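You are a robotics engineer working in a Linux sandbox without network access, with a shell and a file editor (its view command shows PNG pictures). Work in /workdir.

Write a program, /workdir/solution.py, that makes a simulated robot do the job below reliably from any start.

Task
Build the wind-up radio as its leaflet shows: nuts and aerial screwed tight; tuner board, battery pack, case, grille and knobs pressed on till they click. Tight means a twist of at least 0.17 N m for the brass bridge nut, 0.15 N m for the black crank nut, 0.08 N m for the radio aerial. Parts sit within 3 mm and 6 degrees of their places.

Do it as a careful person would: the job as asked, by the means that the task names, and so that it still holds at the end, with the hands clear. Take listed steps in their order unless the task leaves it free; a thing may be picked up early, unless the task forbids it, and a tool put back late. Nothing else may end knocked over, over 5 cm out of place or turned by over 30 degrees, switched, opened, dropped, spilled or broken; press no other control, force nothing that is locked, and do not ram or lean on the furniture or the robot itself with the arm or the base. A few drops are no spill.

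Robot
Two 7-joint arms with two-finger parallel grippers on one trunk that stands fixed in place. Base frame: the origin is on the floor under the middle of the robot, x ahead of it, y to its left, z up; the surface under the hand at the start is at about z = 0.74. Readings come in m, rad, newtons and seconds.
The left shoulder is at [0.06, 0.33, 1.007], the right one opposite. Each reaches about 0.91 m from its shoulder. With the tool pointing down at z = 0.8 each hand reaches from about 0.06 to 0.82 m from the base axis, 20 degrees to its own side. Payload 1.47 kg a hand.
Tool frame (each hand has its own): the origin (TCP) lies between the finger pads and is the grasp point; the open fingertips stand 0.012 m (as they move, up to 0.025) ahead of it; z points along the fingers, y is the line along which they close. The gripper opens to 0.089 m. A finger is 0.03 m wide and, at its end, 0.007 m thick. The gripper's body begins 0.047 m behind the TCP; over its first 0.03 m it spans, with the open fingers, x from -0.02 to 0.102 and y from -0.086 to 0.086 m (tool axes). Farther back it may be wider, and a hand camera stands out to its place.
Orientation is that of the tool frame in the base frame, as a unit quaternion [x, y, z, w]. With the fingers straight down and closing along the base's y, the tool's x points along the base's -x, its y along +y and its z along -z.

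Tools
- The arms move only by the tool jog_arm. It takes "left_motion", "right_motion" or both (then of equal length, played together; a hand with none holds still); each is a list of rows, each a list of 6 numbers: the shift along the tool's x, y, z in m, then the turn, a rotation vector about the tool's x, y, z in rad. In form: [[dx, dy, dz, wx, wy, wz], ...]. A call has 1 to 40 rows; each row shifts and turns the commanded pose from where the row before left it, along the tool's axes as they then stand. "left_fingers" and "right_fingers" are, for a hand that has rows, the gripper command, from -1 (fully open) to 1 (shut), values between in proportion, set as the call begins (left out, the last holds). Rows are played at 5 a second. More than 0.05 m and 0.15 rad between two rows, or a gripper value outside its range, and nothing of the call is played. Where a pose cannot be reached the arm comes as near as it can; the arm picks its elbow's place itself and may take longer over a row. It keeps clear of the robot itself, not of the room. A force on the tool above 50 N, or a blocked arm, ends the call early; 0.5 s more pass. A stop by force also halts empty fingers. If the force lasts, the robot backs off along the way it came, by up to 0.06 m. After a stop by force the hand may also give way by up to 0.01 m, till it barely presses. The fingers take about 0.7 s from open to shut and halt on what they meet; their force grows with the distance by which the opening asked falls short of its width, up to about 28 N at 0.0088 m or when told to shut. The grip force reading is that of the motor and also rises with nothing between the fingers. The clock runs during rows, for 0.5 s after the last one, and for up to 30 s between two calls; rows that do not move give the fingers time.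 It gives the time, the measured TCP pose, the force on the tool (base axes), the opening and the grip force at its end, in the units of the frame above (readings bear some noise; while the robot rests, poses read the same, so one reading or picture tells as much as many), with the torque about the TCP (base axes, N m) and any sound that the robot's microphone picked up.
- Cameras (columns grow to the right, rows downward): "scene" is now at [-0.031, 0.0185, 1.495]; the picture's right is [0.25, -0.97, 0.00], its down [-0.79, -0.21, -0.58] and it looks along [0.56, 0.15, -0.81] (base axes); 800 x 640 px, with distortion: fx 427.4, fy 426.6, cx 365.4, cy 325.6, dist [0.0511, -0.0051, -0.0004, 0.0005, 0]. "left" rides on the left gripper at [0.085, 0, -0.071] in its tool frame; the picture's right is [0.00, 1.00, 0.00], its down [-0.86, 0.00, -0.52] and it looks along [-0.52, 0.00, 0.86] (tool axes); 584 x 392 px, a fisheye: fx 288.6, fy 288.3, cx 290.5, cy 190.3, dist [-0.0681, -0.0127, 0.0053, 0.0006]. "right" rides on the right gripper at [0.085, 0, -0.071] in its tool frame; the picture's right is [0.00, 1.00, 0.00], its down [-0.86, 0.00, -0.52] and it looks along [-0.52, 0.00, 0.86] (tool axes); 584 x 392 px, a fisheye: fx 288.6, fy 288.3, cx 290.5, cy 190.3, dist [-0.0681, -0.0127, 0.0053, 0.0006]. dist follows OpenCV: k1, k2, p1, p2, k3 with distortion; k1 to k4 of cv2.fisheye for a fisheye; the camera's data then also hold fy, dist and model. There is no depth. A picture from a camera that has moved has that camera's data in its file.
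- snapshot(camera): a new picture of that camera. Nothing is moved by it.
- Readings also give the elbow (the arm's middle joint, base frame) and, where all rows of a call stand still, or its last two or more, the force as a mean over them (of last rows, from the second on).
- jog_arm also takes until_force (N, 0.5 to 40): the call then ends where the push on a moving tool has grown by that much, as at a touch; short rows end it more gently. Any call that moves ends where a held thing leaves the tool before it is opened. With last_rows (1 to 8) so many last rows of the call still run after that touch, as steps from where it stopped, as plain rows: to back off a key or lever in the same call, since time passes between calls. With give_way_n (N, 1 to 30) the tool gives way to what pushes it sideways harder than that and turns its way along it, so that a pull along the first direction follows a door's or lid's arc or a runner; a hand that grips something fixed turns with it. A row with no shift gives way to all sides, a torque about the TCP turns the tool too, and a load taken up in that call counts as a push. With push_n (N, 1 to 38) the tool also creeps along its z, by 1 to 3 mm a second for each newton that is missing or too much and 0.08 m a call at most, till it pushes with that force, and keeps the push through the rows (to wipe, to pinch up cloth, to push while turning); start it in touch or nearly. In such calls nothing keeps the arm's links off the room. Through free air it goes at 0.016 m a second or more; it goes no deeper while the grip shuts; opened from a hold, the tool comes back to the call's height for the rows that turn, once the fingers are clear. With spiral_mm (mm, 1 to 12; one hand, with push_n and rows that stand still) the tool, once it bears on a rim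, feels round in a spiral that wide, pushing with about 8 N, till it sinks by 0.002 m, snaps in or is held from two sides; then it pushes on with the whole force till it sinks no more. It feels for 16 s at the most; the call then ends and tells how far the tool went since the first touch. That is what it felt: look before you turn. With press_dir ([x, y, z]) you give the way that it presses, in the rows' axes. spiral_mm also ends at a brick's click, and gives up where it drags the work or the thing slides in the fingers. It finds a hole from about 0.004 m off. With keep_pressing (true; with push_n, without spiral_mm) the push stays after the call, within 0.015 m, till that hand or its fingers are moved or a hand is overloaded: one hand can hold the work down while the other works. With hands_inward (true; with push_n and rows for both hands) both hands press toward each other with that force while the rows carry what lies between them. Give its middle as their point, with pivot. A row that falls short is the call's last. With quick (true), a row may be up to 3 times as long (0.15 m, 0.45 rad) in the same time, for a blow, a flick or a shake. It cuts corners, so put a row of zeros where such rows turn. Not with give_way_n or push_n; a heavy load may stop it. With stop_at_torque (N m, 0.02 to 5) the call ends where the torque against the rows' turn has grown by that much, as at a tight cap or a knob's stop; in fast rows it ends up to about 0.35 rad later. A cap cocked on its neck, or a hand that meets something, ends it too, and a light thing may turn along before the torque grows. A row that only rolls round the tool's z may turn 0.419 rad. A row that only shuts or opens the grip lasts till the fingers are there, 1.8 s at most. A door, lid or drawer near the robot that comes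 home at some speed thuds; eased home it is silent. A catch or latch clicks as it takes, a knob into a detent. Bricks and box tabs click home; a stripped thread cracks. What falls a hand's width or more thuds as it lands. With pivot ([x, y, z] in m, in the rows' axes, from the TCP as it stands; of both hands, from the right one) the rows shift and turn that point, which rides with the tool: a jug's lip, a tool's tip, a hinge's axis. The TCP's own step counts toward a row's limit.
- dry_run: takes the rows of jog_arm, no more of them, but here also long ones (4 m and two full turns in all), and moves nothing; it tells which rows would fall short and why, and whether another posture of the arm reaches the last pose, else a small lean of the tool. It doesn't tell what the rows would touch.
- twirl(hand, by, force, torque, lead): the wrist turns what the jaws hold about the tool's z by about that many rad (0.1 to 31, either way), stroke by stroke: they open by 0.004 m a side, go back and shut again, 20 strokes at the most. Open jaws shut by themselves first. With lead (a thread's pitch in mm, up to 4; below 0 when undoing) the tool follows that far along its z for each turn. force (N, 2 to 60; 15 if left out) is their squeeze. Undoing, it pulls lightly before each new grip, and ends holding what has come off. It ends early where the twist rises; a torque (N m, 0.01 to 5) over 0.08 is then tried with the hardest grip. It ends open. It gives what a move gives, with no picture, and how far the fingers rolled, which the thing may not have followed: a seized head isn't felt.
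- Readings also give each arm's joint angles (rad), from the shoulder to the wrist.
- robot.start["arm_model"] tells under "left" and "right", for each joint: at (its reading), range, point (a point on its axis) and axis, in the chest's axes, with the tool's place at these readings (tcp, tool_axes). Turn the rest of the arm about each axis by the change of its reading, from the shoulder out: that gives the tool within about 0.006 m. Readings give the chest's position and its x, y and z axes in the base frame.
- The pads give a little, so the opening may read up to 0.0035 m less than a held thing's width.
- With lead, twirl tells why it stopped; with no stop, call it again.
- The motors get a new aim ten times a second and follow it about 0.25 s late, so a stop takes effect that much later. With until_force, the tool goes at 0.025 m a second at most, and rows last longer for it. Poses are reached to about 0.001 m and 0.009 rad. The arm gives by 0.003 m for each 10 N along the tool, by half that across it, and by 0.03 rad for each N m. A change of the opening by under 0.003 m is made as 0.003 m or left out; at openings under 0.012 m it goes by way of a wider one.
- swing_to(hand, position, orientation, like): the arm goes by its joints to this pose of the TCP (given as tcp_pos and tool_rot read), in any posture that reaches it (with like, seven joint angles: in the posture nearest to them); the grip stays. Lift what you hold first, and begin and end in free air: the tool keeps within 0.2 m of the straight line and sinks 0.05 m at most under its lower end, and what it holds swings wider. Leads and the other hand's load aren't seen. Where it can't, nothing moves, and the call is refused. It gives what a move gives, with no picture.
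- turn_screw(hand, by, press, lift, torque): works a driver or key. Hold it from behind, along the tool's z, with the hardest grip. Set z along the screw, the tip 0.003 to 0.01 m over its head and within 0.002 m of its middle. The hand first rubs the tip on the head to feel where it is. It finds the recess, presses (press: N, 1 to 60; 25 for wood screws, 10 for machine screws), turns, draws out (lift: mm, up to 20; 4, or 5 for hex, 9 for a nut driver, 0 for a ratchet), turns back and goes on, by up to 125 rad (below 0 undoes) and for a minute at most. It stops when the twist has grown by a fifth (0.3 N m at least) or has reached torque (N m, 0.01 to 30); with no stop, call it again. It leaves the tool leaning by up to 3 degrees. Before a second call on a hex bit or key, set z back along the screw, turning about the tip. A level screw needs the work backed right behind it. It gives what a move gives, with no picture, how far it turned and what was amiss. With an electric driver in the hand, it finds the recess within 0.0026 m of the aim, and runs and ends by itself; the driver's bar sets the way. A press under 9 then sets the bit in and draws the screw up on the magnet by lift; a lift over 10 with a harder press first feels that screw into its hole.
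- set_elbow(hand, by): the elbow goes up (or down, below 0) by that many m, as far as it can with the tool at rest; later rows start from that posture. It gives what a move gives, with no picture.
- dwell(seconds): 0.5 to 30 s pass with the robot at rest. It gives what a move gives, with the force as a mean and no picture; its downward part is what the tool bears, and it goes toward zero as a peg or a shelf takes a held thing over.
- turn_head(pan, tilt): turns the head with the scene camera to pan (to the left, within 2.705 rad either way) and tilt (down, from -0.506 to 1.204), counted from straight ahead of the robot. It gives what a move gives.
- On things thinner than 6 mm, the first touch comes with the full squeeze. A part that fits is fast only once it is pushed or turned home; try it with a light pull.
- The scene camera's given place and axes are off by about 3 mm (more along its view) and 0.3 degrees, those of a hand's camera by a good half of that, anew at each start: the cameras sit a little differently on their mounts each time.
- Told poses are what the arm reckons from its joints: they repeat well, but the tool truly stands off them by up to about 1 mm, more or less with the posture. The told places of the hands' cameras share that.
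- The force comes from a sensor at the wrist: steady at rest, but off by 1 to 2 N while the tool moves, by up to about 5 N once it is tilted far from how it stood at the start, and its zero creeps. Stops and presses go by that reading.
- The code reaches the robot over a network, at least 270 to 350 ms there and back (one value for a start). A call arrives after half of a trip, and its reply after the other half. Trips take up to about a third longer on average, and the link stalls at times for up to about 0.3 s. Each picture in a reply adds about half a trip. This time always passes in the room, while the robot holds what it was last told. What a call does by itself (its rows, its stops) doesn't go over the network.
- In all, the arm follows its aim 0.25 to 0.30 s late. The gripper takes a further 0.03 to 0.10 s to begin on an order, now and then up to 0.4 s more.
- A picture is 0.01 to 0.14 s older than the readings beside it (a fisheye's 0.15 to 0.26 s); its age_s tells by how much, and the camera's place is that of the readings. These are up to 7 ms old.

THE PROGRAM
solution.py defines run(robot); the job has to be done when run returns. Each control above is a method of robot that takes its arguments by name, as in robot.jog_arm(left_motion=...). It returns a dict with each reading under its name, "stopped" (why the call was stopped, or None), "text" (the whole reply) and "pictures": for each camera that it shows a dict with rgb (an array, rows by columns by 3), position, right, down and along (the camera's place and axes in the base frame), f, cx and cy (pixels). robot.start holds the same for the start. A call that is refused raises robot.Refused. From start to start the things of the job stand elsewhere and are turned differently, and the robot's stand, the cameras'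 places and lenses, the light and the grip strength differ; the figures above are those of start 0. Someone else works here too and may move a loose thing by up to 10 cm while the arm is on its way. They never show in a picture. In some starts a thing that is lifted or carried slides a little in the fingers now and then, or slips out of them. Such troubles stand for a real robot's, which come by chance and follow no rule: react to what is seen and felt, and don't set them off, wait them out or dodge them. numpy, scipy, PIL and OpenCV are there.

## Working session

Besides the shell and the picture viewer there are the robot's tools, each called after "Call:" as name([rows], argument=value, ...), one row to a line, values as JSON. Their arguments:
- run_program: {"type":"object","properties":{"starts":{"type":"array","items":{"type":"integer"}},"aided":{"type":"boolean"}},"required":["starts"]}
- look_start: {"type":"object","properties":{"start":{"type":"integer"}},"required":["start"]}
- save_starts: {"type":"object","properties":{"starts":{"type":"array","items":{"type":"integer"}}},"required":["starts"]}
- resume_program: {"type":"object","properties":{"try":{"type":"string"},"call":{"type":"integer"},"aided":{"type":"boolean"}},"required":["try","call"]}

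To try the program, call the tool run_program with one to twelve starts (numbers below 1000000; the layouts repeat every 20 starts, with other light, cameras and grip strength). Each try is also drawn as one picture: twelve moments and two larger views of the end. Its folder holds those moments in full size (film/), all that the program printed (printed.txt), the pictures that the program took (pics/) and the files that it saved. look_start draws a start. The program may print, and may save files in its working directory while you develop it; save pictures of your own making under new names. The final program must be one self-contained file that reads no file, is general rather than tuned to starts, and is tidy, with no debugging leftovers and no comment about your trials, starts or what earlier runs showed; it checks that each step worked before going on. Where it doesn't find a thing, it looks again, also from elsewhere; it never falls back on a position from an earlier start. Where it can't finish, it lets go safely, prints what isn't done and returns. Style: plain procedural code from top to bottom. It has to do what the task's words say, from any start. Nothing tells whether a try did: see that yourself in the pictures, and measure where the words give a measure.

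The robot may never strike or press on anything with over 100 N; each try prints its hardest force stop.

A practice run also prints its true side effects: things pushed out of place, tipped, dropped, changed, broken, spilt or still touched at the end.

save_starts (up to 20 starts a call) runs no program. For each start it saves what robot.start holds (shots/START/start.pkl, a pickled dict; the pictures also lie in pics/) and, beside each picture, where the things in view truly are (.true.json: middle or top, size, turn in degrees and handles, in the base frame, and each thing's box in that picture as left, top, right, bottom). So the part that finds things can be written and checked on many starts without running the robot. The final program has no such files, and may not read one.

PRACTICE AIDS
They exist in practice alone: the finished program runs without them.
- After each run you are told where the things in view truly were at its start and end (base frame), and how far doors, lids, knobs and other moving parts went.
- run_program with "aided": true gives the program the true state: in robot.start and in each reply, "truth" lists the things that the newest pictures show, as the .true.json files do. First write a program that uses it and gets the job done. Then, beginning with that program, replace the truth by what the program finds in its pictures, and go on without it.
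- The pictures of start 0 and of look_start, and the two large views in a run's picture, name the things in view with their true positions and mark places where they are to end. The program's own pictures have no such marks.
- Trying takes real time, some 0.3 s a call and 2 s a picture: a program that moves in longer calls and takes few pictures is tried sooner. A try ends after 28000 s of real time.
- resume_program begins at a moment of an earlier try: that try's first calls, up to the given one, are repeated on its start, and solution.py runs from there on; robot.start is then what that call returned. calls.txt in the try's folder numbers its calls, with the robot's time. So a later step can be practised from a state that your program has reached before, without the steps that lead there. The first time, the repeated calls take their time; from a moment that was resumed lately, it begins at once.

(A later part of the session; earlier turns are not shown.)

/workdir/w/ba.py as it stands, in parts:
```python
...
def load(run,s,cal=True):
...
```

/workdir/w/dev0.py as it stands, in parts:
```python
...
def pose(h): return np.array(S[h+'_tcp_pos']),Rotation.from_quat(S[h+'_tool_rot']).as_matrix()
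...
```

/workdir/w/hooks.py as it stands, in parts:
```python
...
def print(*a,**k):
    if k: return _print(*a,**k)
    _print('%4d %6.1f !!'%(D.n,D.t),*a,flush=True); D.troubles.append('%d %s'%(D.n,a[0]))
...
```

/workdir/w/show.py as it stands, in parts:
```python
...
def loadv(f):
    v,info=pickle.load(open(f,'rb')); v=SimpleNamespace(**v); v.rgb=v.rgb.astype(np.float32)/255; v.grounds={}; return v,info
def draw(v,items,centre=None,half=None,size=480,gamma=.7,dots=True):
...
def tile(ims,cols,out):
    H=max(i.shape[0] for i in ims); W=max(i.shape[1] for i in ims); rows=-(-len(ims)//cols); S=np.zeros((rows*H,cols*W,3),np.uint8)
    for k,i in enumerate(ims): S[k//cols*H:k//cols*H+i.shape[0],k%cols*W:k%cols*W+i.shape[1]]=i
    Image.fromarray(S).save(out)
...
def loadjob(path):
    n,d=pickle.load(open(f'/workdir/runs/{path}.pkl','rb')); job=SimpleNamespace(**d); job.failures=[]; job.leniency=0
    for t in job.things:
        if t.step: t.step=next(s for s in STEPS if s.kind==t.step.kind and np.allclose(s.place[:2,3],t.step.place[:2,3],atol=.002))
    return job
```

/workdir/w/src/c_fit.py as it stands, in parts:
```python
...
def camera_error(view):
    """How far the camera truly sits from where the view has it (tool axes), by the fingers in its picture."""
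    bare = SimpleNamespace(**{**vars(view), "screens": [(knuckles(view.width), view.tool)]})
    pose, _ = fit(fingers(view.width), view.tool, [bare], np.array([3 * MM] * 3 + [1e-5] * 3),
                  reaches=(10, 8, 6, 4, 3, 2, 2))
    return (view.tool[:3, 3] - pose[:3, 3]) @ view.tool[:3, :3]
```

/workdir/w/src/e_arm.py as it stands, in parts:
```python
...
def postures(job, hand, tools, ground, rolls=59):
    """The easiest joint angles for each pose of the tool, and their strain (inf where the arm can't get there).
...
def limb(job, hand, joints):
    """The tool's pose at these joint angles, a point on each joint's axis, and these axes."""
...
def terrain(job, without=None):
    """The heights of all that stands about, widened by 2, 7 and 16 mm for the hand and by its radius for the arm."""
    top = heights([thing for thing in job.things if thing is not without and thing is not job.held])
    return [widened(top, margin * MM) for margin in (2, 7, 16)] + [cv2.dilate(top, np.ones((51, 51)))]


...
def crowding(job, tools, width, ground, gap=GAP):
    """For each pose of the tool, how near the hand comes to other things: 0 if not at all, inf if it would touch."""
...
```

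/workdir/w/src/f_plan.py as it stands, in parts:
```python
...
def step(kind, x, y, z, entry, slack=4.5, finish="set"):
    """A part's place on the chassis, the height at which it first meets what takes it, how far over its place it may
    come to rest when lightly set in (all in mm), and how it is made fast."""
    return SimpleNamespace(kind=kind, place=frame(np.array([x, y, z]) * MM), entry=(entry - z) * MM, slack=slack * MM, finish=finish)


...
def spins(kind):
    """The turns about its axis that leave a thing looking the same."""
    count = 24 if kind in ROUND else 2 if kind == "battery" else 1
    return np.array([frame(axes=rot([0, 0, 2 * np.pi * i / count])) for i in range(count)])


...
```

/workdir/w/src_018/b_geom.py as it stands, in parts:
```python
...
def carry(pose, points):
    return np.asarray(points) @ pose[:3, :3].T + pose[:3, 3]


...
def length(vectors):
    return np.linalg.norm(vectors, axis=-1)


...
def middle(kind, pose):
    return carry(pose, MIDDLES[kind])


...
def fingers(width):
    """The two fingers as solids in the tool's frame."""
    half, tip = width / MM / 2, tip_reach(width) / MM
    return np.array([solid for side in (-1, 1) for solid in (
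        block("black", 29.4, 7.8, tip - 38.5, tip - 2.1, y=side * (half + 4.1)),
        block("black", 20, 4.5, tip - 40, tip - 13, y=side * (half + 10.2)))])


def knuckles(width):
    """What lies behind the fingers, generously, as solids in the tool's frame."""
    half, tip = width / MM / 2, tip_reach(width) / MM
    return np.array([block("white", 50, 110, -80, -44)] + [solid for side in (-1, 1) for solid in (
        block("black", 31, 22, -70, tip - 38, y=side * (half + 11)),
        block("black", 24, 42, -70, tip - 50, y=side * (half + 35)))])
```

Call:
run_program(starts=[4,24,44,64,84,104])

```text
start 4: the program ran to its end; ended at 422 s after 126 calls; force stops 0; side effects: none; picture: runs/025_start4/film.png
truly, at the start (base frame, m): radio chassis middle [0.629, 0.166, 0.796], turned 178.0 degrees; spring drum middle [0.473, -0.105, 0.78], turned 129.0 degrees; cream gear middle [0.46, -0.324, 0.757], turned 108.0 degrees; red gear middle [0.645, -0.021, 0.757], turned 109.0 degrees; small dynamo middle [0.457, -0.017, 0.756], turned 5.0 degrees; white spacer middle [0.673, -0.073, 0.747], turned 168.0 degrees; white spacer middle [0.717, -0.081, 0.757], turned -80.0 degrees; blue gear bridge middle [0.566, -0.198, 0.769], turned -90.0 degrees; small loudspeaker middle [0.568, -0.016, 0.764], turned -69.0 degrees; yellow crank middle [0.463, 0.053, 0.755], turned 90.0 degrees; brass bridge nut middle [0.762, 0.039, 0.747], turned -14.0 degrees; brass bridge nut middle [0.451, -0.231, 0.747], turned -162.0 degrees; tuner board middle [0.352, 0.14, 0.745], turned 85.0 degrees; green battery pack middle [0.382, -0.094, 0.747], turned -162.0 degrees; teal radio case middle [0.617, 0.454, 0.779], turned -179.0 degrees; speaker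 grille middle [0.39, 0.329, 0.747], turned 104.0 degrees
truly, at the end (base frame, m): radio chassis middle [0.629, 0.166, 0.796], turned 178.0 degrees; spring drum middle [0.473, -0.105, 0.78], turned 129.0 degrees; cream gear middle [0.46, -0.324, 0.757], turned 108.0 degrees; red gear middle [0.645, -0.021, 0.757], turned 109.0 degrees; small dynamo middle [0.457, -0.017, 0.756], turned 5.0 degrees; white spacer middle [0.673, -0.073, 0.747], turned 168.0 degrees; white spacer middle [0.717, -0.081, 0.757], turned -80.0 degrees; blue gear bridge middle [0.566, -0.198, 0.769], turned -90.0 degrees; small loudspeaker middle [0.568, -0.016, 0.764], turned -69.0 degrees; yellow crank middle [0.463, 0.053, 0.755], turned 90.0 degrees; brass bridge nut middle [0.762, 0.039, 0.747], turned -14.0 degrees; brass bridge nut middle [0.451, -0.231, 0.747], turned -162.0 degrees; tuner board middle [0.352, 0.14, 0.745], turned 85.0 degrees; green battery pack middle [0.382, -0.094, 0.747], turned -162.0 degrees; teal radio case middle [0.617, 0.454, 0.779], turned -179.0 degrees; speaker grille middle [0.39, 0.329, 0.747], turned 104.0 degrees
125 1

start 24: the program ran to its end; ended at 421 s after 129 calls; force stops 0; side effects: none; picture: runs/025_start24/film.png
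truly, at the start (base frame, m): radio chassis middle [0.629, 0.167, 0.796], turned 178.0 degrees; spring drum middle [0.473, -0.105, 0.78], turned 129.0 degrees; cream gear middle [0.46, -0.324, 0.757], turned 108.0 degrees; red gear middle [0.645, -0.021, 0.757], turned 109.0 degrees; small dynamo middle [0.457, -0.017, 0.756], turned 6.0 degrees; white spacer middle [0.673, -0.072, 0.747], turned 168.0 degrees; white spacer middle [0.717, -0.08, 0.757], turned -80.0 degrees; blue gear bridge middle [0.567, -0.198, 0.769], turned -90.0 degrees; small loudspeaker middle [0.568, -0.016, 0.764], turned -69.0 degrees; yellow crank middle [0.463, 0.053, 0.755], turned 90.0 degrees; brass bridge nut middle [0.762, 0.039, 0.747], turned -14.0 degrees; brass bridge nut middle [0.451, -0.231, 0.747], turned -162.0 degrees; tuner board middle [0.352, 0.14, 0.745], turned 85.0 degrees; green battery pack middle [0.382, -0.094, 0.747], turned -162.0 degrees; teal radio case middle [0.617, 0.455, 0.779], turned -179.0 degrees; speaker grille middle [0.39, 0.329, 0.747], turned 104.0 degrees
truly, at the end (base frame, m): radio chassis middle [0.629, 0.167, 0.796], turned 178.0 degrees; spring drum middle [0.473, -0.105, 0.78], turned 129.0 degrees; cream gear middle [0.46, -0.324, 0.757], turned 108.0 degrees; red gear middle [0.645, -0.021, 0.757], turned 109.0 degrees; small dynamo middle [0.457, -0.017, 0.756], turned 6.0 degrees; white spacer middle [0.673, -0.072, 0.747], turned 168.0 degrees; white spacer middle [0.717, -0.08, 0.757], turned -80.0 degrees; blue gear bridge middle [0.567, -0.198, 0.769], turned -90.0 degrees; small loudspeaker middle [0.568, -0.016, 0.764], turned -69.0 degrees; yellow crank middle [0.463, 0.053, 0.755], turned 90.0 degrees; brass bridge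 nut middle [0.762, 0.039, 0.747], turned -14.0 degrees; brass bridge nut middle [0.451, -0.231, 0.747], turned -162.0 degrees; tuner board middle [0.352, 0.14, 0.745], turned 85.0 degrees; green battery pack middle [0.382, -0.094, 0.747], turned -162.0 degrees; teal radio case middle [0.617, 0.455, 0.779], turned -179.0 degrees; speaker grille middle [0.39, 0.329, 0.747], turned 104.0 degrees
128 1

start 44: the program ran to its end; ended at 425 s after 130 calls; force stops 0; side effects: none; picture: runs/025_start44/film.png
truly, at the start (base frame, m): radio chassis middle [0.629, 0.167, 0.796], turned 178.0 degrees; spring drum middle [0.473, -0.105, 0.78], turned 129.0 degrees; cream gear middle [0.46, -0.324, 0.757], turned 108.0 degrees; red gear middle [0.645, -0.021, 0.757], turned 109.0 degrees; small dynamo middle [0.457, -0.017, 0.756], turned 6.0 degrees; white spacer middle [0.673, -0.072, 0.747], turned 168.0 degrees; white spacer middle [0.717, -0.08, 0.757], turned -80.0 degrees; blue gear bridge middle [0.567, -0.198, 0.769], turned -90.0 degrees; small loudspeaker middle [0.568, -0.016, 0.764], turned -69.0 degrees; yellow crank middle [0.463, 0.053, 0.755], turned 90.0 degrees; brass bridge nut middle [0.762, 0.039, 0.747], turned -14.0 degrees; brass bridge nut middle [0.451, -0.231, 0.747], turned -162.0 degrees; tuner board middle [0.352, 0.14, 0.745], turned 85.0 degrees; green battery pack middle [0.382, -0.094, 0.747], turned -162.0 degrees; teal radio case middle [0.617, 0.455, 0.779], turned -179.0 degrees; speaker grille middle [0.39, 0.329, 0.747], turned 104.0 degrees
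truly, at the end (base frame, m): radio chassis middle [0.629, 0.167, 0.796], turned 178.0 degrees; spring drum middle [0.473, -0.105, 0.78], turned 129.0 degrees; cream gear middle [0.46, -0.324, 0.757], turned 108.0 degrees; red gear middle [0.645, -0.021, 0.757], turned 109.0 degrees; small dynamo middle [0.457, -0.017, 0.756], turned 6.0 degrees; white spacer middle [0.673, -0.072, 0.747], turned 168.0 degrees; white spacer middle [0.717, -0.08, 0.757], turned -80.0 degrees; blue gear bridge middle [0.567, -0.198, 0.769], turned -90.0 degrees; small loudspeaker middle [0.568, -0.016, 0.764], turned -69.0 degrees; yellow crank middle [0.463, 0.053, 0.755], turned 90.0 degrees; brass bridge nut middle [0.762, 0.039, 0.747], turned -14.0 degrees; brass bridge nut middle [0.451, -0.231, 0.747], turned -162.0 degrees; tuner board middle [0.352, 0.14, 0.745], turned 85.0 degrees; green battery pack middle [0.382, -0.094, 0.747], turned -162.0 degrees; teal radio case middle [0.617, 0.455, 0.779], turned -179.0 degrees; speaker grille middle [0.39, 0.329, 0.747], turned 104.0 degrees
129 0

start 64: the program ran to its end; ended at 421 s after 122 calls; force stops 0; side effects: none; picture: runs/025_start64/film.png
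truly, at the start (base frame, m): radio chassis middle [0.629, 0.166, 0.796], turned 178.0 degrees; spring drum middle [0.473, -0.105, 0.78], turned 129.0 degrees; cream gear middle [0.46, -0.324, 0.757], turned 108.0 degrees; red gear middle [0.645, -0.021, 0.757], turned 109.0 degrees; small dynamo middle [0.457, -0.017, 0.756], turned 5.0 degrees; white spacer middle [0.673, -0.073, 0.747], turned 168.0 degrees; white spacer middle [0.717, -0.081, 0.757], turned -80.0 degrees; blue gear bridge middle [0.566, -0.198, 0.769], turned -90.0 degrees; small loudspeaker middle [0.568, -0.016, 0.764], turned -69.0 degrees; yellow crank middle [0.463, 0.053, 0.755], turned 90.0 degrees; brass bridge nut middle [0.762, 0.039, 0.747], turned -14.0 degrees; brass bridge nut middle [0.451, -0.231, 0.747], turned -162.0 degrees; tuner board middle [0.352, 0.14, 0.745], turned 85.0 degrees; green battery pack middle [0.382, -0.094, 0.747], turned -162.0 degrees; teal radio case middle [0.617, 0.454, 0.779], turned -179.0 degrees; speaker grille middle [0.39, 0.329, 0.747], turned 104.0 degrees
truly, at the end (base frame, m): radio chassis middle [0.629, 0.166, 0.796], turned 178.0 degrees; spring drum middle [0.473, -0.105, 0.78], turned 129.0 degrees; cream gear middle [0.46, -0.324, 0.757], turned 108.0 degrees; red gear middle [0.645, -0.021, 0.757], turned 109.0 degrees; small dynamo middle [0.457, -0.017, 0.756], turned 5.0 degrees; white spacer middle [0.673, -0.073, 0.747], turned 168.0 degrees; white spacer middle [0.717, -0.081, 0.757], turned -80.0 degrees; blue gear bridge middle [0.566, -0.198, 0.769], turned -90.0 degrees; small loudspeaker middle [0.568, -0.016, 0.764], turned -69.0 degrees; yellow crank middle [0.463, 0.053, 0.755], turned 90.0 degrees; brass bridge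 nut middle [0.762, 0.039, 0.747], turned -14.0 degrees; brass bridge nut middle [0.451, -0.231, 0.747], turned -162.0 degrees; tuner board middle [0.352, 0.14, 0.745], turned 85.0 degrees; green battery pack middle [0.382, -0.094, 0.747], turned -162.0 degrees; teal radio case middle [0.617, 0.454, 0.779], turned -179.0 degrees; speaker grille middle [0.39, 0.329, 0.747], turned 104.0 degrees
121 1

start 84: the program ran to its end; ended at 424 s after 128 calls; force stops 0; side effects: none; picture: runs/025_start84/film.png
truly, at the start (base frame, m): radio chassis middle [0.629, 0.166, 0.796], turned 178.0 degrees; spring drum middle [0.473, -0.105, 0.78], turned 129.0 degrees; cream gear middle [0.46, -0.324, 0.757], turned 108.0 degrees; red gear middle [0.645, -0.021, 0.757], turned 109.0 degrees; small dynamo middle [0.457, -0.017, 0.756], turned 5.0 degrees; white spacer middle [0.673, -0.073, 0.747], turned 168.0 degrees; white spacer middle [0.717, -0.081, 0.757], turned -80.0 degrees; blue gear bridge middle [0.566, -0.198, 0.769], turned -90.0 degrees; small loudspeaker middle [0.568, -0.016, 0.764], turned -69.0 degrees; yellow crank middle [0.463, 0.053, 0.755], turned 90.0 degrees; brass bridge nut middle [0.762, 0.039, 0.747], turned -14.0 degrees; brass bridge nut middle [0.451, -0.231, 0.747], turned -162.0 degrees; tuner board middle [0.352, 0.14, 0.745], turned 85.0 degrees; green battery pack middle [0.382, -0.094, 0.747], turned -162.0 degrees; teal radio case middle [0.617, 0.454, 0.779], turned -179.0 degrees; speaker grille middle [0.39, 0.329, 0.747], turned 104.0 degrees
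truly, at the end (base frame, m): radio chassis middle [0.629, 0.166, 0.796], turned 178.0 degrees; spring drum middle [0.473, -0.105, 0.78], turned 129.0 degrees; cream gear middle [0.46, -0.324, 0.757], turned 108.0 degrees; red gear middle [0.645, -0.021, 0.757], turned 109.0 degrees; small dynamo middle [0.457, -0.017, 0.756], turned 5.0 degrees; white spacer middle [0.673, -0.073, 0.747], turned 168.0 degrees; white spacer middle [0.717, -0.081, 0.757], turned -80.0 degrees; blue gear bridge middle [0.566, -0.198, 0.769], turned -90.0 degrees; small loudspeaker middle [0.568, -0.016, 0.764], turned -69.0 degrees; yellow crank middle [0.463, 0.053, 0.755], turned 90.0 degrees; brass bridge nut middle [0.762, 0.039, 0.747], turned -14.0 degrees; brass bridge nut middle [0.451, -0.231, 0.747], turned -162.0 degrees; tuner board middle [0.352, 0.14, 0.745], turned 85.0 degrees; green battery pack middle [0.382, -0.094, 0.747], turned -162.0 degrees; teal radio case middle [0.617, 0.454, 0.779], turned -179.0 degrees; speaker grille middle [0.39, 0.329, 0.747], turned 104.0 degrees
127 0

start 104: the program ran to its end; ended at 425 s after 124 calls; force stops 0; side effects: none; picture: runs/025_start104/film.png
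truly, at the start (base frame, m): radio chassis middle [0.629, 0.167, 0.796], turned 178.0 degrees; spring drum middle [0.473, -0.105, 0.78], turned 129.0 degrees; cream gear middle [0.46, -0.324, 0.757], turned 108.0 degrees; red gear middle [0.645, -0.021, 0.757], turned 109.0 degrees; small dynamo middle [0.457, -0.017, 0.756], turned 6.0 degrees; white spacer middle [0.673, -0.072, 0.747], turned 168.0 degrees; white spacer middle [0.717, -0.08, 0.757], turned -80.0 degrees; blue gear bridge middle [0.567, -0.198, 0.769], turned -90.0 degrees; small loudspeaker middle [0.568, -0.016, 0.764], turned -69.0 degrees; yellow crank middle [0.463, 0.053, 0.755], turned 90.0 degrees; brass bridge nut middle [0.762, 0.039, 0.747], turned -14.0 degrees; brass bridge nut middle [0.451, -0.231, 0.747], turned -162.0 degrees; tuner board middle [0.352, 0.14, 0.745], turned 85.0 degrees; green battery pack middle [0.382, -0.094, 0.747], turned -162.0 degrees; teal radio case middle [0.617, 0.455, 0.779], turned -179.0 degrees; speaker grille middle [0.39, 0.329, 0.747], turned 104.0 degrees
truly, at the end (base frame, m): radio chassis middle [0.629, 0.167, 0.796], turned 178.0 degrees; spring drum middle [0.473, -0.105, 0.78], turned 129.0 degrees; cream gear middle [0.46, -0.324, 0.757], turned 108.0 degrees; red gear middle [0.645, -0.021, 0.757], turned 109.0 degrees; small dynamo middle [0.457, -0.017, 0.756], turned 6.0 degrees; white spacer middle [0.673, -0.072, 0.747], turned 168.0 degrees; white spacer middle [0.717, -0.08, 0.757], turned -80.0 degrees; blue gear bridge middle [0.567, -0.198, 0.769], turned -90.0 degrees; small loudspeaker middle [0.568, -0.016, 0.764], turned -69.0 degrees; yellow crank middle [0.463, 0.053, 0.755], turned 90.0 degrees; brass bridge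 nut middle [0.762, 0.039, 0.747], turned -14.0 degrees; brass bridge nut middle [0.451, -0.231, 0.747], turned -162.0 degrees; tuner board middle [0.352, 0.14, 0.745], turned 85.0 degrees; green battery pack middle [0.382, -0.094, 0.747], turned -162.0 degrees; teal radio case middle [0.617, 0.455, 0.779], turned -179.0 degrees; speaker grille middle [0.39, 0.329, 0.747], turned 104.0 degrees
123 0
```

```bash
cd /workdir/w; cat > t51.py <<'E'
from show import *
job=loadjob('024_start64/s15'); n=0; T=[]
for f in sorted(glob.glob('../runs/025_*/swings.pkl')):
    out,job.arm_model=pickle.load(open(f,'rb'))
    for h,a,l,r,dt,st in out:
        n+=1; way=np.linspace(a,l,21); P=np.array([limb(job,h,q)[0][:3,3] for q in way])
        stray=length(P[:,None]-np.linspace(P[0],P[-1],20)).min(1).max(); sink=P[[0,-1],2].min()-P[:,2].min()
        d=np.abs(a-l).max(); T.append((d,length(P[0]-P[-1]),dt))
        dev=None if r is None else np.abs((r-l)[[1,3,4,5,6]]).max()
        if r is None or dev>.2 or st or dt>1.3+1.0*d+1: print(h,a,l,'REF' if r is None else r-l,'dt%.1f d%.1f'%(dt,d),'stray%.2f sink%.2f'%(stray,sink),st or '')
print(n); T=np.array(T)
for lo in np.arange(0,5,.5): m=(T[:,0]>lo)&(T[:,0]<lo+.5); print(lo,m.sum(),np.percentile(T[m,2],[5,50,95]) if m.any() else '')
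E
python3 t51.py | cut -c1-200
```

```text
left [-0.08  0.23  0.04  1.61  0.15  1.41 -2.2 ] [-0.08 -0.24 -0.2   2.31  0.68  0.86  1.68] [-0.06  0.    0.06  0.    0.02  0.01 -0.01] dt6.2 d3.9 stray0.01 sink0.00 
left [ 0.28 -0.41 -0.01  2.35  0.25  0.93  2.41] [-0.39 -0.51  0.3   2.35 -1.92 -0.65 -0.66] [ 0.03  0.01 -0.02 -0.01 -0.03  0.01  0.02] dt6.0 d3.1 stray0.16 sink0.00 
left [-0.59 -0.59 -0.41  2.71 -2.53 -0.97  1.34] [-0.44 -0.41 -0.03  2.17 -0.18  1.29  1.82] REF dt0.0 d2.4 stray0.16 sink0.00 
right [ 1.26 -0.1  -0.28  1.96  0.39  0.98 -1.01] [ 0.43  0.56  0.92  1.76 -0.54  0.41 -0.06] REF dt0.0 d1.2 stray0.06 sink0.03 
left [-1.65 -0.44  0.46  2.17 -2.74 -1.35 -1.45] [-0.67 -0.64  0.62  2.57  0.96 -0.59 -2.02] [ 0.6  -0.15 -0.74 -0.1  -3.    1.1   2.48] dt3.2 d3.7 stray0.14 sink0.00 
right [ 0.61  0.73  0.08  1.03  0.19  1.32 -1.38] [ 1.2   0.38  0.01  1.9  -1.04  0.11  1.12] REF dt0.0 d2.5 stray0.06 sink0.00 
right [0.53 0.61 0.02 1.26 0.15 1.46 0.71] [-0.17 -0.09  0.25  1.95 -1.74 -0.4  -1.17] [-0.05 -0.    0.05  0.01  0.02 -0.   -0.02] dt4.4 d1.9 stray0.16 sink0.00 
right [ 1.21  0.29 -0.1   1.6  -0.52  0.9  -2.04] [ 0.01 -0.11  0.13  2.03 -0.29  1.32  1.95] [ 0.09 -0.   -0.08  0.   -0.01 -0.    0.01] dt6.4 d4.0 stray0.09 sink0.00 
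left [ 0.32  0.61  0.21  1.01 -0.04  1.63 -2.43] [ 1.1   0.11 -0.31  1.69 -0.52  1.57  1.98] [-0.1  -0.    0.11 -0.   -0.01  0.01  0.01] dt6.9 d4.4 stray0.02 sink0.00 
753
0.0 53 [1.26 1.5  2.24]
0.5 112 [1.7 2.  2.7]
1.0 136 [2.2 2.5 3.1]
1.5 139 [2.8 3.1 3.6]
2.0 106 [3.3  3.6  3.98]
2.5 72 [3.9  4.1  4.45]
3.0 47 [4.5  4.8  5.24]
3.5 32 [5.   5.2  5.93]
4.0 23 [5.6  5.8  6.19]
4.5 24 [6.1  6.35 6.6 ]
```

```bash
cd /workdir/w; cat > t52.py <<'E'
from fake import *
job=loadjob('024_start76/end'); t=[t for t in job.things if t.kind=='aerial'][0]
print([(x.kind,(middle(x.kind,x.pose)*1e3).round(),x.step is not None) for x in job.things if x.kind in('crank','aerial','black nut','rack','knob')])
for grip,width in (TURNING['aerial'],COLLAR):
    ways=t.step.place@spins('aerial')@grip; g=terrain(job,t); tools=job.chassis.pose@ways
    print(crowding(job,tools,width,g))
    for h in HANDS: print(postures(job,h,tools,g)[1])
E
python3 t52.py; grep -A25 "==== 16" ../runs/024_start76/log.txt | cut -c1-200
```

```text
[('rack', array([565., -56., 754.]), False), ('crank', array([554., 237., 847.]), True), ('knob', array([612., 277., 823.]), True), ('knob', array([601., 322., 823.]), True), ('black nut', array([398.,  25., 748.]), False), ('aerial', array([514., 357., 873.]), True)]
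[0. 0. 0. 0. 0. 0. 0. 0. 0. 0. 0. 0. 0. 0. 0. 0. 0. 0. 0. 0. 0. 0. 0. 0.]
[0.   0.   0.   0.05 0.28 0.8  0.56 0.15 0.   0.   0.   0.01 0.   0.   0.   0.   0.   0.   0.   0.01 0.   0.   0.   0.  ]
[inf inf inf inf inf inf inf inf inf inf inf inf inf inf inf inf inf inf inf inf inf inf inf inf]
[0.  0.  0.  0.  0.  0.  0.  0.  0.  0.  0.  inf inf inf 0.6 0.  0.  0.  0.  0.  0.  0.  0.  0. ]
[0.09 0.13 0.16 0.22 0.31 0.5  0.41 0.26 0.2  0.15 0.11 0.08 0.05 0.04 0.03 0.01 0.01 0.01 0.   0.01 0.02 0.02 0.05 0.06]
[ inf  inf  inf  inf  inf  inf  inf 2.63 1.75 2.46 1.81  inf  inf  inf  inf  inf  inf  inf  inf  inf  inf  inf  inf  inf]
 794 1368.6 ==== 16 crank
 794 1368.6 plan crank[348. 116. 755.] tilt0 c1.3 s0.73 left cost 1.6  w24 th0 tip[0. 0. 2.] pick 0 0s
 795 1370.3  . jog_arm left motion=1 fingers=0.243 [630.2 213.8 867.7] F [-0.8, -0.6, -0.1] Tz -0.01 w33.6 
 796 1371.6  . jog_arm left motion=2 [630.1 213.  936.1] F [-1.1, -0.6, -0.1] Tz -0.02 w33.6 
 797 1376.0  . swing_to left  [364.5 129.9 935.5] F [-0.8, -0.6, 0.1] Tz 0.0 w33.6 
 799 1378.4  . jog_arm left motion=6 [363.2 131.6 785.2] F [-0.7, -0.6, 0.0] Tz -0.01 w33.6 
 801 1379.7 refit crank[347. 116. 755.] tilt0 c1.3 s0.62 [-0.5  0.   0.1]
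 802 1381.3  . jog_arm left motion=1 [363.8 130.1 780.6] F [-0.7, -0.6, 0.1] Tz -0.01 w33.6 
 803 1383.0  . jog_arm left motion=4 until_force=5.0 [363.7 130.5 766.9] F [-0.6, -0.6, -0.2] Tz 0.0 w33.6 
 804 1384.5  . jog_arm left motion=1 fingers=1.0 [363.7 130.5 767. ] F [-0.7, -0.6, 0.0] Tz -0.01 w22.0 
 805 1386.0  . jog_arm left motion=3 [363.5 130.7 792.5] F [-0.5, -0.5, -0.2] Tz -0.01 w22.0 
 807 1390.8  . jog_arm left motion=18 [558.4 213.9 902.3] F [-0.9, -0.6, -0.1] Tz -0.01 w22.0 
 809 1392.2 load crank 0.72 [3.71 3.68 3.68] [-0.4 -0.3 -0.3] [-0.  -0.1  0.2]
 809 1392.2 radio 0.56 [ 0.9 -1.3  0.3] [-0.  0. -0.]
 810 1394.9  . jog_arm left motion=2 [559.1 215.5 884.4] F [-0.7, -0.5, 0.1] Tz -0.01 w22.0 
 812 1396.2 load crank 0.64 [3.27 3.23 3.23] [ 0. -0.  0.] [ 0. -0. -0.]
 812 1396.2 radio 0.58 [-0.1 -0.2  0.3] [-0.  0. -0.]
 813 1398.8  . jog_arm left motion=1 [558.7 215.3 882.1] F [-0.6, -0.7, -0.3] Tz -0.01 w22.0 
 813 1398.8 height 23.6
 814 1401.2  . jog_arm left motion=4 until_force=4.0 [558.8 215.5 859.1] F [-0.9, -0.6, 0.3] Tz -0.01 w22.0 stopped in row 4 (left hand): touch
 814 1401.2 height 0.6
 814 1401.2 height 0.6
 815 1402.6  . jog_arm left motion=1 fingers=0.243 [558.8 215.4 859.1] F [-0.7, -0.7, 0.0] Tz -0.01 w33.6 
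 816 1403.8  . jog_arm left motion=2 [558.8 215.5 877.7] F [-0.8, -0.6, 0.0] Tz -0.01 w33.6 
 818 1405.2 radio 0.54 [-0.3  0.2  0.3] [-0.   0.   0.1]
 818 1405.2 refit crank[554. 237. 849.] tilt0 c0.1 s0.47 [-0.  -0.   1.2]
```

```bash
cd /workdir/w; sed -n '/==== 17/,/==== end aerial/p' ../runs/024_start68/log.txt | grep -v " \. \(swing_to\|jog_arm [a-z]* motion=[0-9]* \[\)" | cut -c1-170 | head -60
```

```text
 844 1521.8 ==== 17 aerial
 844 1521.8 plan aerial[ 668. -203.  798.] tilt0 c0.7 s0.61 right cost 2.0  w6 th10 tip[ 2.  0. 49.] pick 10 9s
 845 1533.7  . jog_arm right motion=1 fingers=0.649 [ 440.1 -310.3 1350.2] F [-1.0, -0.1, -0.7] Tz 0.04 w15.2 
 852 1544.7 refit aerial[ 668. -202.  798.] tilt0 c0.5 s0.67 [-0.5  1.1  0. ]
 854 1550.2  . jog_arm right motion=6 until_force=5.0 [ 664.6 -202.9  818.6] F [-1.2, -0.1, -0.5] Tz 0.02 w15.2 
 855 1551.8  . jog_arm right motion=1 fingers=1.0 [ 664.5 -202.9  818.1] F [-1.2, 0.0, -0.7] Tz 0.02 w6.0 
 860 1558.1 load aerial 0.11 [1.57 1.64 1.64] [-0.4 -0.6 -0. ] [-0.  -0.3 -0. ]
 860 1558.1 radio 0.35 [-3.4 -1.   0.2] [-0.  -0.  -0.6]
 863 1562.3 load aerial 0.19 [1.85 1.8  1.8 ] [0.7 0.2 0.1] [-0.   0.2 -0. ]
 863 1562.3 radio 0.34 [-0.3 -0.7  0.1] [ 0.   0.  -0.2]
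 866 1566.4 load aerial 0.20 [1.92 1.47 1.47] [-0.1  0.2 -0. ] [0. 0. 0.]
 866 1566.4 radio 0.35 [-0.3  0.   0.1] [-0.   0.  -0.1]
 867 1569.2 height 13.6
 868 1570.6  . jog_arm right motion=4 until_force=4.0 [607.5 105.2 899. ] F [-1.0, -0.2, -0.2] Tz 0.03 w6.0 stopped in row 2 (right hand): touch
 868 1570.6 height 10.0
 868 1570.6 height 10.0
 869 1572.8  . jog_arm right motion=6 push_n=8 press_dir=[-0.18 -0.01  0.98] [607.8 105.3 898.7] F [-2.1, -1.0, 8.1] Tz 0.03 w6.0 
 870 1575.0  . jog_arm right motion=6 push_n=1 press_dir=[-0.18 -0.01  0.98] [607.6 105.  898.9] F [-1.0, -0.2, 1.6] Tz 0.03 w6.0 
 870 1575.0 height 9.9
 870 1575.0 height 9.9
 875 1580.2 load aerial 0.19 [1.7  1.36 2.03] [-0.7 -0.3 -0.2] [-0.   0.1 -0. ]
 875 1580.2 radio 0.36 [0.5 0.1 0.1] [-0.   0.   0.1]
 878 1584.3 load aerial 0.33 [2.45 1.58 2.35] [0.7 0.4 0.2] [ 0.1 -0.1  0. ]
 878 1584.3 radio 0.34 [-0.2 -0.2  0.1] [-0.  0. -0.]
 879 1586.9 height 13.9
 880 1588.3  . jog_arm right motion=4 until_force=4.0 [607.8 104.4 898.9] F [-0.9, -0.1, -0.3] Tz 0.01 w6.0 stopped in row 2 (right hand): touch
 880 1588.3 height 9.9
 880 1588.3 height 9.9
 881 1590.6  . jog_arm right motion=6 push_n=8 press_dir=[-0.18 -0.01  0.98] [608.3 104.8 898.6] F [-2.0, -0.9, 8.0] Tz 0.02 w6.0 
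 882 1592.7  . jog_arm right motion=6 push_n=1 press_dir=[-0.18 -0.01  0.98] [607.6 104.2 898.8] F [-0.3, 0.7, 1.6] Tz 0.02 w6.0 
 882 1592.7 height 9.8
 882 1592.7 height 9.8
 883 1610.3  . jog_arm right motion=6 push_n=8 press_dir=[-0.18 -0.    0.98] spiral_mm=3 [607.9 102.8 898.1] F [0.4, 3.2, 5.3] Tz 0.01 w6.0 the right tool went since the 
 884 1612.4  . jog_arm right motion=6 push_n=1 press_dir=[-0.19  0.    0.98] [606.8  98.9 897.2] F [-2.1, -0.8, -0.5] Tz 0.02 w6.0 
 884 1612.4 height 8.2
 884 1612.4 height 8.2
 885 1613.8  . jog_arm right motion=4 until_force=4.0 [607.1  99.3 898. ] F [-1.5, -0.6, -0.6] Tz 0.02 w6.0 stopped in row 3 (right hand): touch
 885 1613.8 height 9.0
 885 1613.8 height 9.0
 886 1616.0  . jog_arm right motion=6 push_n=8 press_dir=[-0.18 -0.01  0.98] [608.1  99.5 896.9] F [-2.7, -2.4, 6.9] Tz 0.02 w6.0 
 887 1618.1  . jog_arm right motion=6 push_n=1 press_dir=[-0.18 -0.01  0.98] [606.5  99.3 890.8] F [-1.7, -1.0, -0.8] Tz 0.02 w6.0 
 887 1618.1 height 1.8
 887 1618.1 height 1.8
 888 1619.4  . jog_arm right motion=1 fingers=0.649 [607.5  99.6 890.7] F [-1.3, -0.4, -0.7] Tz 0.01 w16.0 
 891 1622.7 radio 0.37 [-0.   0.3  0.1] [-0.  0.  0.]
 891 1622.7 refit aerial[610. 106. 870.] tilt0 c-0.9 s0.15 [ 0.   0.  -0.2]
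 892 1625.7  . jog_arm left motion=1 fingers=-1.0 [ 200.2  600.2 1120.1] F [-1.1, -0.7, 0.2] Tz -0.04 w88.8 
 912 1656.0 refit aerial[611. 106. 874.] tilt0 c-1.0 s0.11 [0.  0.  3.7]
 912 1656.0 !! aerial: the aerial doesn't sit on its place
 912 1656.0 examine [0.61 0.11 0.87] 0.05 0.0
 930 1683.0 recognised missing ['aerial']
 930 1683.0 examine [0.61 0.11 0.87] 0.13 0.3
 939 1703.9 recognised aerial[519.   9. 790.] tilt23 c0.3 s0.45?; missing []
 939 1703.9 examine [0.52 0.01 0.79] 0.05 0.3
 956 1732.4 recognised aerial[540.  -4. 752.] tilt93 c1.0 s0.33?; missing []
 956 1732.4 plan aerial[540.  -4. 752.] tilt93 c1.0 s0.33 right cost 9.7  w15 th-50 tip[ 4.  0. 13.] pick 43 10s
 957 1745.8  . jog_arm right motion=1 fingers=0.428 [ 440.3 -310.1 1350.2] F [-1.2, -0.4, -0.7] Tz 0.06 w24.8 
 965 1759.6 refit aerial[540.  -2. 752.] tilt93 c1.6 s0.52 [-0.1  1.4  0. ]
 967 1763.6  . jog_arm right motion=4 until_force=5.0 [517.2  -6.  774.7] F [-1.6, -0.2, -0.8] Tz -0.07 w24.8 
 968 1764.9  . jog_arm right motion=1 fingers=1.0 [517.3  -6.4 774.6] F [-1.6, -1.0, -0.8] Tz -0.08 w17.2 
```

```bash
cd /workdir/w; python3 show.py 024_start68 0860 0878 0891_radio half=60 size=520 cols=3
```

```text
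(no output)
```

View /workdir/w/a.png

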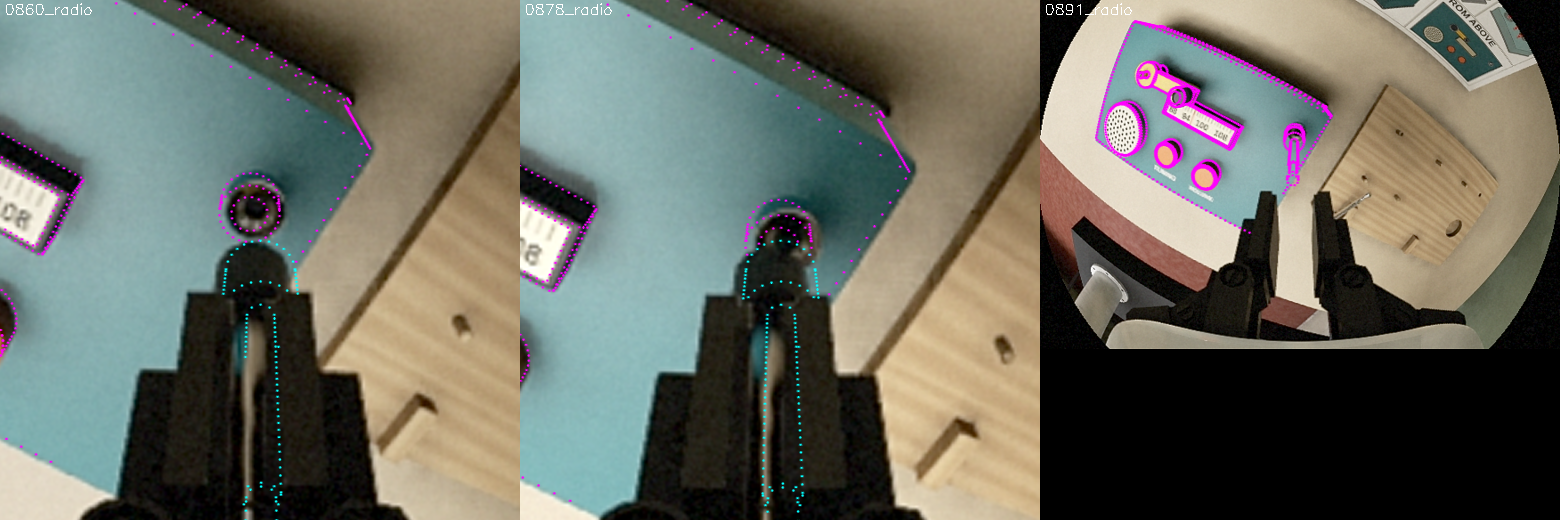

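```bash
cd /workdir/w; cat src/c_fit.py; grep -n "def camera_error" -A28 src/d_find.py; cat > t53.py <<'E'
from show import *
for d in sorted(glob.glob('../runs/02[14]_*/s0.pkl')):
    job=loadjob(d[8:-4]); print(d[8:-7],{h:(o*1e3).round(1) for h,o in job.offsets.items()})
E
python3 t53.py
```

```text
# ---------------------------------------------------------------------------------------------------- seeing


def pixels(view, points):
    """Where points show in a hand camera's picture."""
    local = (points - view.eye) @ view.axes.T
    aside = np.hypot(local[..., 0], local[..., 1]) + 1e-12
    angle = np.arctan2(aside, local[..., 2])
    bent = angle * np.polyval([*view.dist[::-1], 1], angle * angle)
    return local[..., :2] * (bent / aside)[..., None] * view.focus + view.centre


def sight_lines(view, places):
    """The directions in which these places of the picture lie."""
    flat = (places - view.centre) / view.focus
    bent = angle = np.minimum(length(flat) + 1e-12, 1.1)
    for _ in range(8):
        angle = bent / np.polyval([*view.dist[::-1], 1], angle * angle)
    return np.concatenate([unit(flat) * np.sin(angle)[..., None], np.cos(angle)[..., None]], -1) @ view.axes


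def in_picture(view, places):
    high, wide = view.rgb.shape[:2]
    return ((places[..., 1] > 4) & (places[..., 1] < high - 5) & (length(places - view.centre) < wide / 2 - 12))


def sample(image, places):
    places = places.astype(np.float32).reshape(len(places), -1, 2)
    return cv2.remap(image, places[..., 0], places[..., 1], cv2.INTER_LINEAR, borderMode=cv2.BORDER_REPLICATE)


def unhidden(view, points, screens, slack=0.3 * MM):
    """Which points no screen (solids and their pose) hides from the camera."""
    distance = length(points - view.eye)
    lines = (points - view.eye) / distance[:, None]
    seen = np.ones(len(points), bool)
    for solids, pose in screens:
        seen &= cast_at(solids, pose, view.eye, lines)[0] > distance - slack
    return seen


def find_edges(view, solids, pose, screens, reach):
    """For the solids' edges in sight: the points, the normals in the picture, how far along them (px) the picture's
    own edges lie, and how clear those are (0 to 1)."""
    step = 3 * length(pose[:3, 3] - view.eye) / view.focus[0]
    points, directions = edges(solids, step, carry(inverse(pose), view.eye))
    points, directions = carry(pose, points), directions @ pose[:3, :3].T
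    keep = in_picture(view, pixels(view, points))
    keep[keep] = unhidden(view, points[keep], [(solids, pose), *screens])
    points, directions = points[keep], directions[keep]
    if len(points) == 0:
        return points, points[:, :2], points[:, 0], points[:, 0]
    places = pixels(view, points)
    along = unit(pixels(view, points + 1e-4 * directions) - places)
    normals = along[:, ::-1] * [1, -1]
    offsets = np.arange(-reach - 1.5, reach + 1.6, 0.5)
    profile = sum(sample(view.rgb, (places + aside * along)[:, None] + offsets[:, None] * normals[:, None])
                  for aside in (-1, 0, 1)) / 3
    change = length(profile[:, 4:] - profile[:, :-4])
    peak = (change[:, 1:-1] >= change[:, :-2]) & (change[:, 1:-1] > change[:, 2:])
    merit = peak * np.sqrt(change[:, 1:-1]) * np.exp(-(offsets[3:-3] / reach) ** 2)
    best, rows = merit.argmax(1) + 1, np.arange(len(points))
    before, top, after = (change[rows, best + i] for i in (-1, 0, 1))
    gap = offsets[best + 2] + np.clip(0.25 * (after - before) / (2 * top - before - after + 1e-9), -0.25, 0.25)
    return points, normals, gap, (merit.max(1) > 0) * top ** 2 / (top ** 2 + 0.06 ** 2)


def fit(solids, pose, views, spread, screens=(), axes=np.eye(3), reaches=(6, 4, 3, 2, 2)):
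    """Moves the solids till their edges lie on those of the pictures.

    spread tells how far the pose may be off, along and about the given axes. Gives the pose and the share of the
    edges that were found where they should be."""
    pivot = edges(solids, 0.01)[0].mean(0)
    guess, share = pose, 0.0
    for reach in reaches:
        centre, rows, gaps, clarity = carry(pose, pivot), [], [], []
        for view in views:
            points, normals, gap, clear = find_edges(view, solids, pose, [*view.screens, *screens], reach)
            places = pixels(view, points)
            slopes = np.stack([((pixels(view, points + 1e-5 * axis) - places) * normals).sum(1) for axis in np.eye(3)], 1)
            rows.append(np.hstack([slopes @ axes, np.cross(points - centre, slopes) @ axes]) / 1e-5 * spread)
            gaps.append(gap)
            clarity.append(clear)
        rows, gaps, clarity = np.concatenate(rows), np.concatenate(gaps), np.concatenate(clarity)
        if len(gaps) < 12:
            return pose, 0.0
        drift = np.concatenate([(centre - carry(guess, pivot)) @ axes, rotvec(pose @ inverse(guess)) @ axes]) / spread
        step = np.zeros(6)
        for _ in range(5):
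            weight = min(1.0, 40 / len(gaps)) * clarity / (1 + ((gaps - rows @ step) / (reach / 4)) ** 2)
            step = np.linalg.solve(rows.T * weight @ rows + np.eye(6), rows.T * weight @ gaps - drift)
        share = np.mean(clarity * (np.abs(gaps - rows @ step) < 0.8))
        step *= spread
        pose = shifted(turned(pose, axes @ step[3:], centre), axes @ step[:3])
    return pose, share


def make_view(picture, width, offset):
    """A hand camera's picture with all that is needed to measure in it; offset corrects the camera's place."""
    left, _, right = np.linalg.svd(np.array([picture["right"], picture["down"], picture["along"]]))
    tool = frame(picture["position"], (left @ right).T) @ inverse(CAMERA)
    return SimpleNamespace(rgb=picture["rgb"].astype(np.float32) / 255, axes=left @ right, tool=tool,
                           eye=picture["position"] + tool[:3, :3] @ offset, dist=np.array(picture["dist"]),
                           focus=np.array([picture["f"], picture["fy"]]),
                           centre=np.array([picture["cx"], picture["cy"]]) - 0.5,
                           width=width, grounds={}, screens=[(np.vstack([fingers(width), knuckles(width)]), tool)])


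def camera_error(view):
    """How far the camera truly sits from where the view has it (tool axes), by the fingers in its picture."""
    bare = SimpleNamespace(**{**vars(view), "screens": [(knuckles(view.width), view.tool)]})
    pose, _ = fit(fingers(view.width), view.tool, [bare], np.array([3 * MM] * 3 + [1e-5] * 3),
                  reaches=(10, 8, 6, 4, 3, 2, 2))
    return (view.tool[:3, 3] - pose[:3, 3]) @ view.tool[:3, :3]
021_start41 {'left': array([-2.8, -0.7,  2.2]), 'right': array([ 3.3, -1.1, -0.6])}
021_start45 {'left': array([-0. ,  0.5, -1.9]), 'right': array([-0.1,  1.4, -0.5])}
021_start47 {'left': array([-1.5,  0.1,  2. ]), 'right': array([-0.7,  0.2,  0.3])}
021_start51 {'left': array([-1.1, -0. ,  0.6]), 'right': array([1.1, 1.1, 0.2])}
021_start53 {'left': array([-2.4, -0.7,  0.7]), 'right': array([-0.2, -0.4,  0.3])}
021_start54 {'left': array([ 0.2, -0.1, -1.7]), 'right': array([-0.6, -0.1,  0.4])}
021_start55 {'left': array([ 0.2, -0.6,  2.2]), 'right': array([-2.6, -0.8,  5.7])}
021_start57 {'left': array([ 0.6, -0.9, -2.1]), 'right': array([-2.7, -0.4,  1.3])}
021_start58 {'left': array([ 0.9, -0.5, -1.2]), 'right': array([-0.8,  0.7,  1.3])}
021_start59 {'left': array([ 0.4, -2.8, -0.9]), 'right': array([-0.7,  0.6, -0.2])}
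021_start69 {'left': array([ 0.8,  1.7, -3.6]), 'right': array([-2.5, -1.2,  1. ])}
024_start60 {'left': array([-0.8,  0.8,  1.4]), 'right': array([ 1. ,  1.6, -3.4])}
024_start62 {'left': array([0.2, 1.4, 0.3]), 'right': array([-0.8, -0.4,  1.5])}
024_start63 {'left': array([-1. , -0.5,  1.2]), 'right': array([-0.5, -0.2,  0.9])}
024_start64 {'left': array([-0.6, -0.8,  2.9]), 'right': array([-0.7, -0.2, -0.9])}
024_start65 {'left': array([ 0.7,  0. , -0.6]), 'right': array([ 1.2, -1.7, -2.9])}
024_start67 {'left': array([-1.9, -0.8,  0.4]), 'right': array([ 0.5, -1.7,  0.4])}
024_start68 {'left': array([-0.3,  0.2, -0.8]), 'right': array([-1.4, -0.8,  0.6])}
024_start70 {'left': array([ 2. , -0.8, -1.1]), 'right': array([ 0. , -1.1, -1.7])}
024_start72 {'left': array([ 0.3, -0.3,  2. ]), 'right': array([ 0.5, -0.7, -0.7])}
024_start76 {'left': array([ 0.6,  0.3, -0.2]), 'right': array([-1.3, -0.3,  2.6])}
024_start77 {'left': array([-1.3, -1.6, -0.9]), 'right': array([ 3.3, -1. , -2.4])}
024_start89 {'left': array([-0.3, -0. , -1. ]), 'right': array([ 1.7, -0.4, -0.9])}
```

```bash
cd /workdir/w; cat > t54.py <<'E'
from show import *
ims=[]
for f in ('0852_pick0','0860_radio','0891_radio'):
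    v,i=loadv(f'../runs/024_start68/v/{f}.pkl'); print(v.width,(camera_error(v)*1e3).round(1),v.centre,v.focus)
    v.screens=[(knuckles(v.width),v.tool)]
    ims.append(draw(v,[(fingers(v.width),v.tool)],carry(v.tool,[0,0,0.01]),.04,500,gamma=.5))
f=sorted(glob.glob('../runs/024_start68/v/*look5.pkl'))[0]; v,i=loadv(f); print(v.width,(camera_error(v)*1e3).round(1)); v.screens=[(knuckles(v.width),v.tool)]
ims.append(draw(v,[(fingers(v.width),v.tool)],carry(v.tool,[0,0,0.0]),.075,500,gamma=.5))
tile(ims,2,'a.png')
E
python3 t54.py
```

```text
0.0152 [-1.9  2.4  1.1] [290.  189.8] [288.6 288.3]
0.006 [-0.4  1.3 -0.5] [290.  189.8] [288.6 288.3]
0.016 [-0.5  2.4  1.8] [290.  189.8] [288.6 288.3]
0.0888 [-3.2  2.4  3.4]
```

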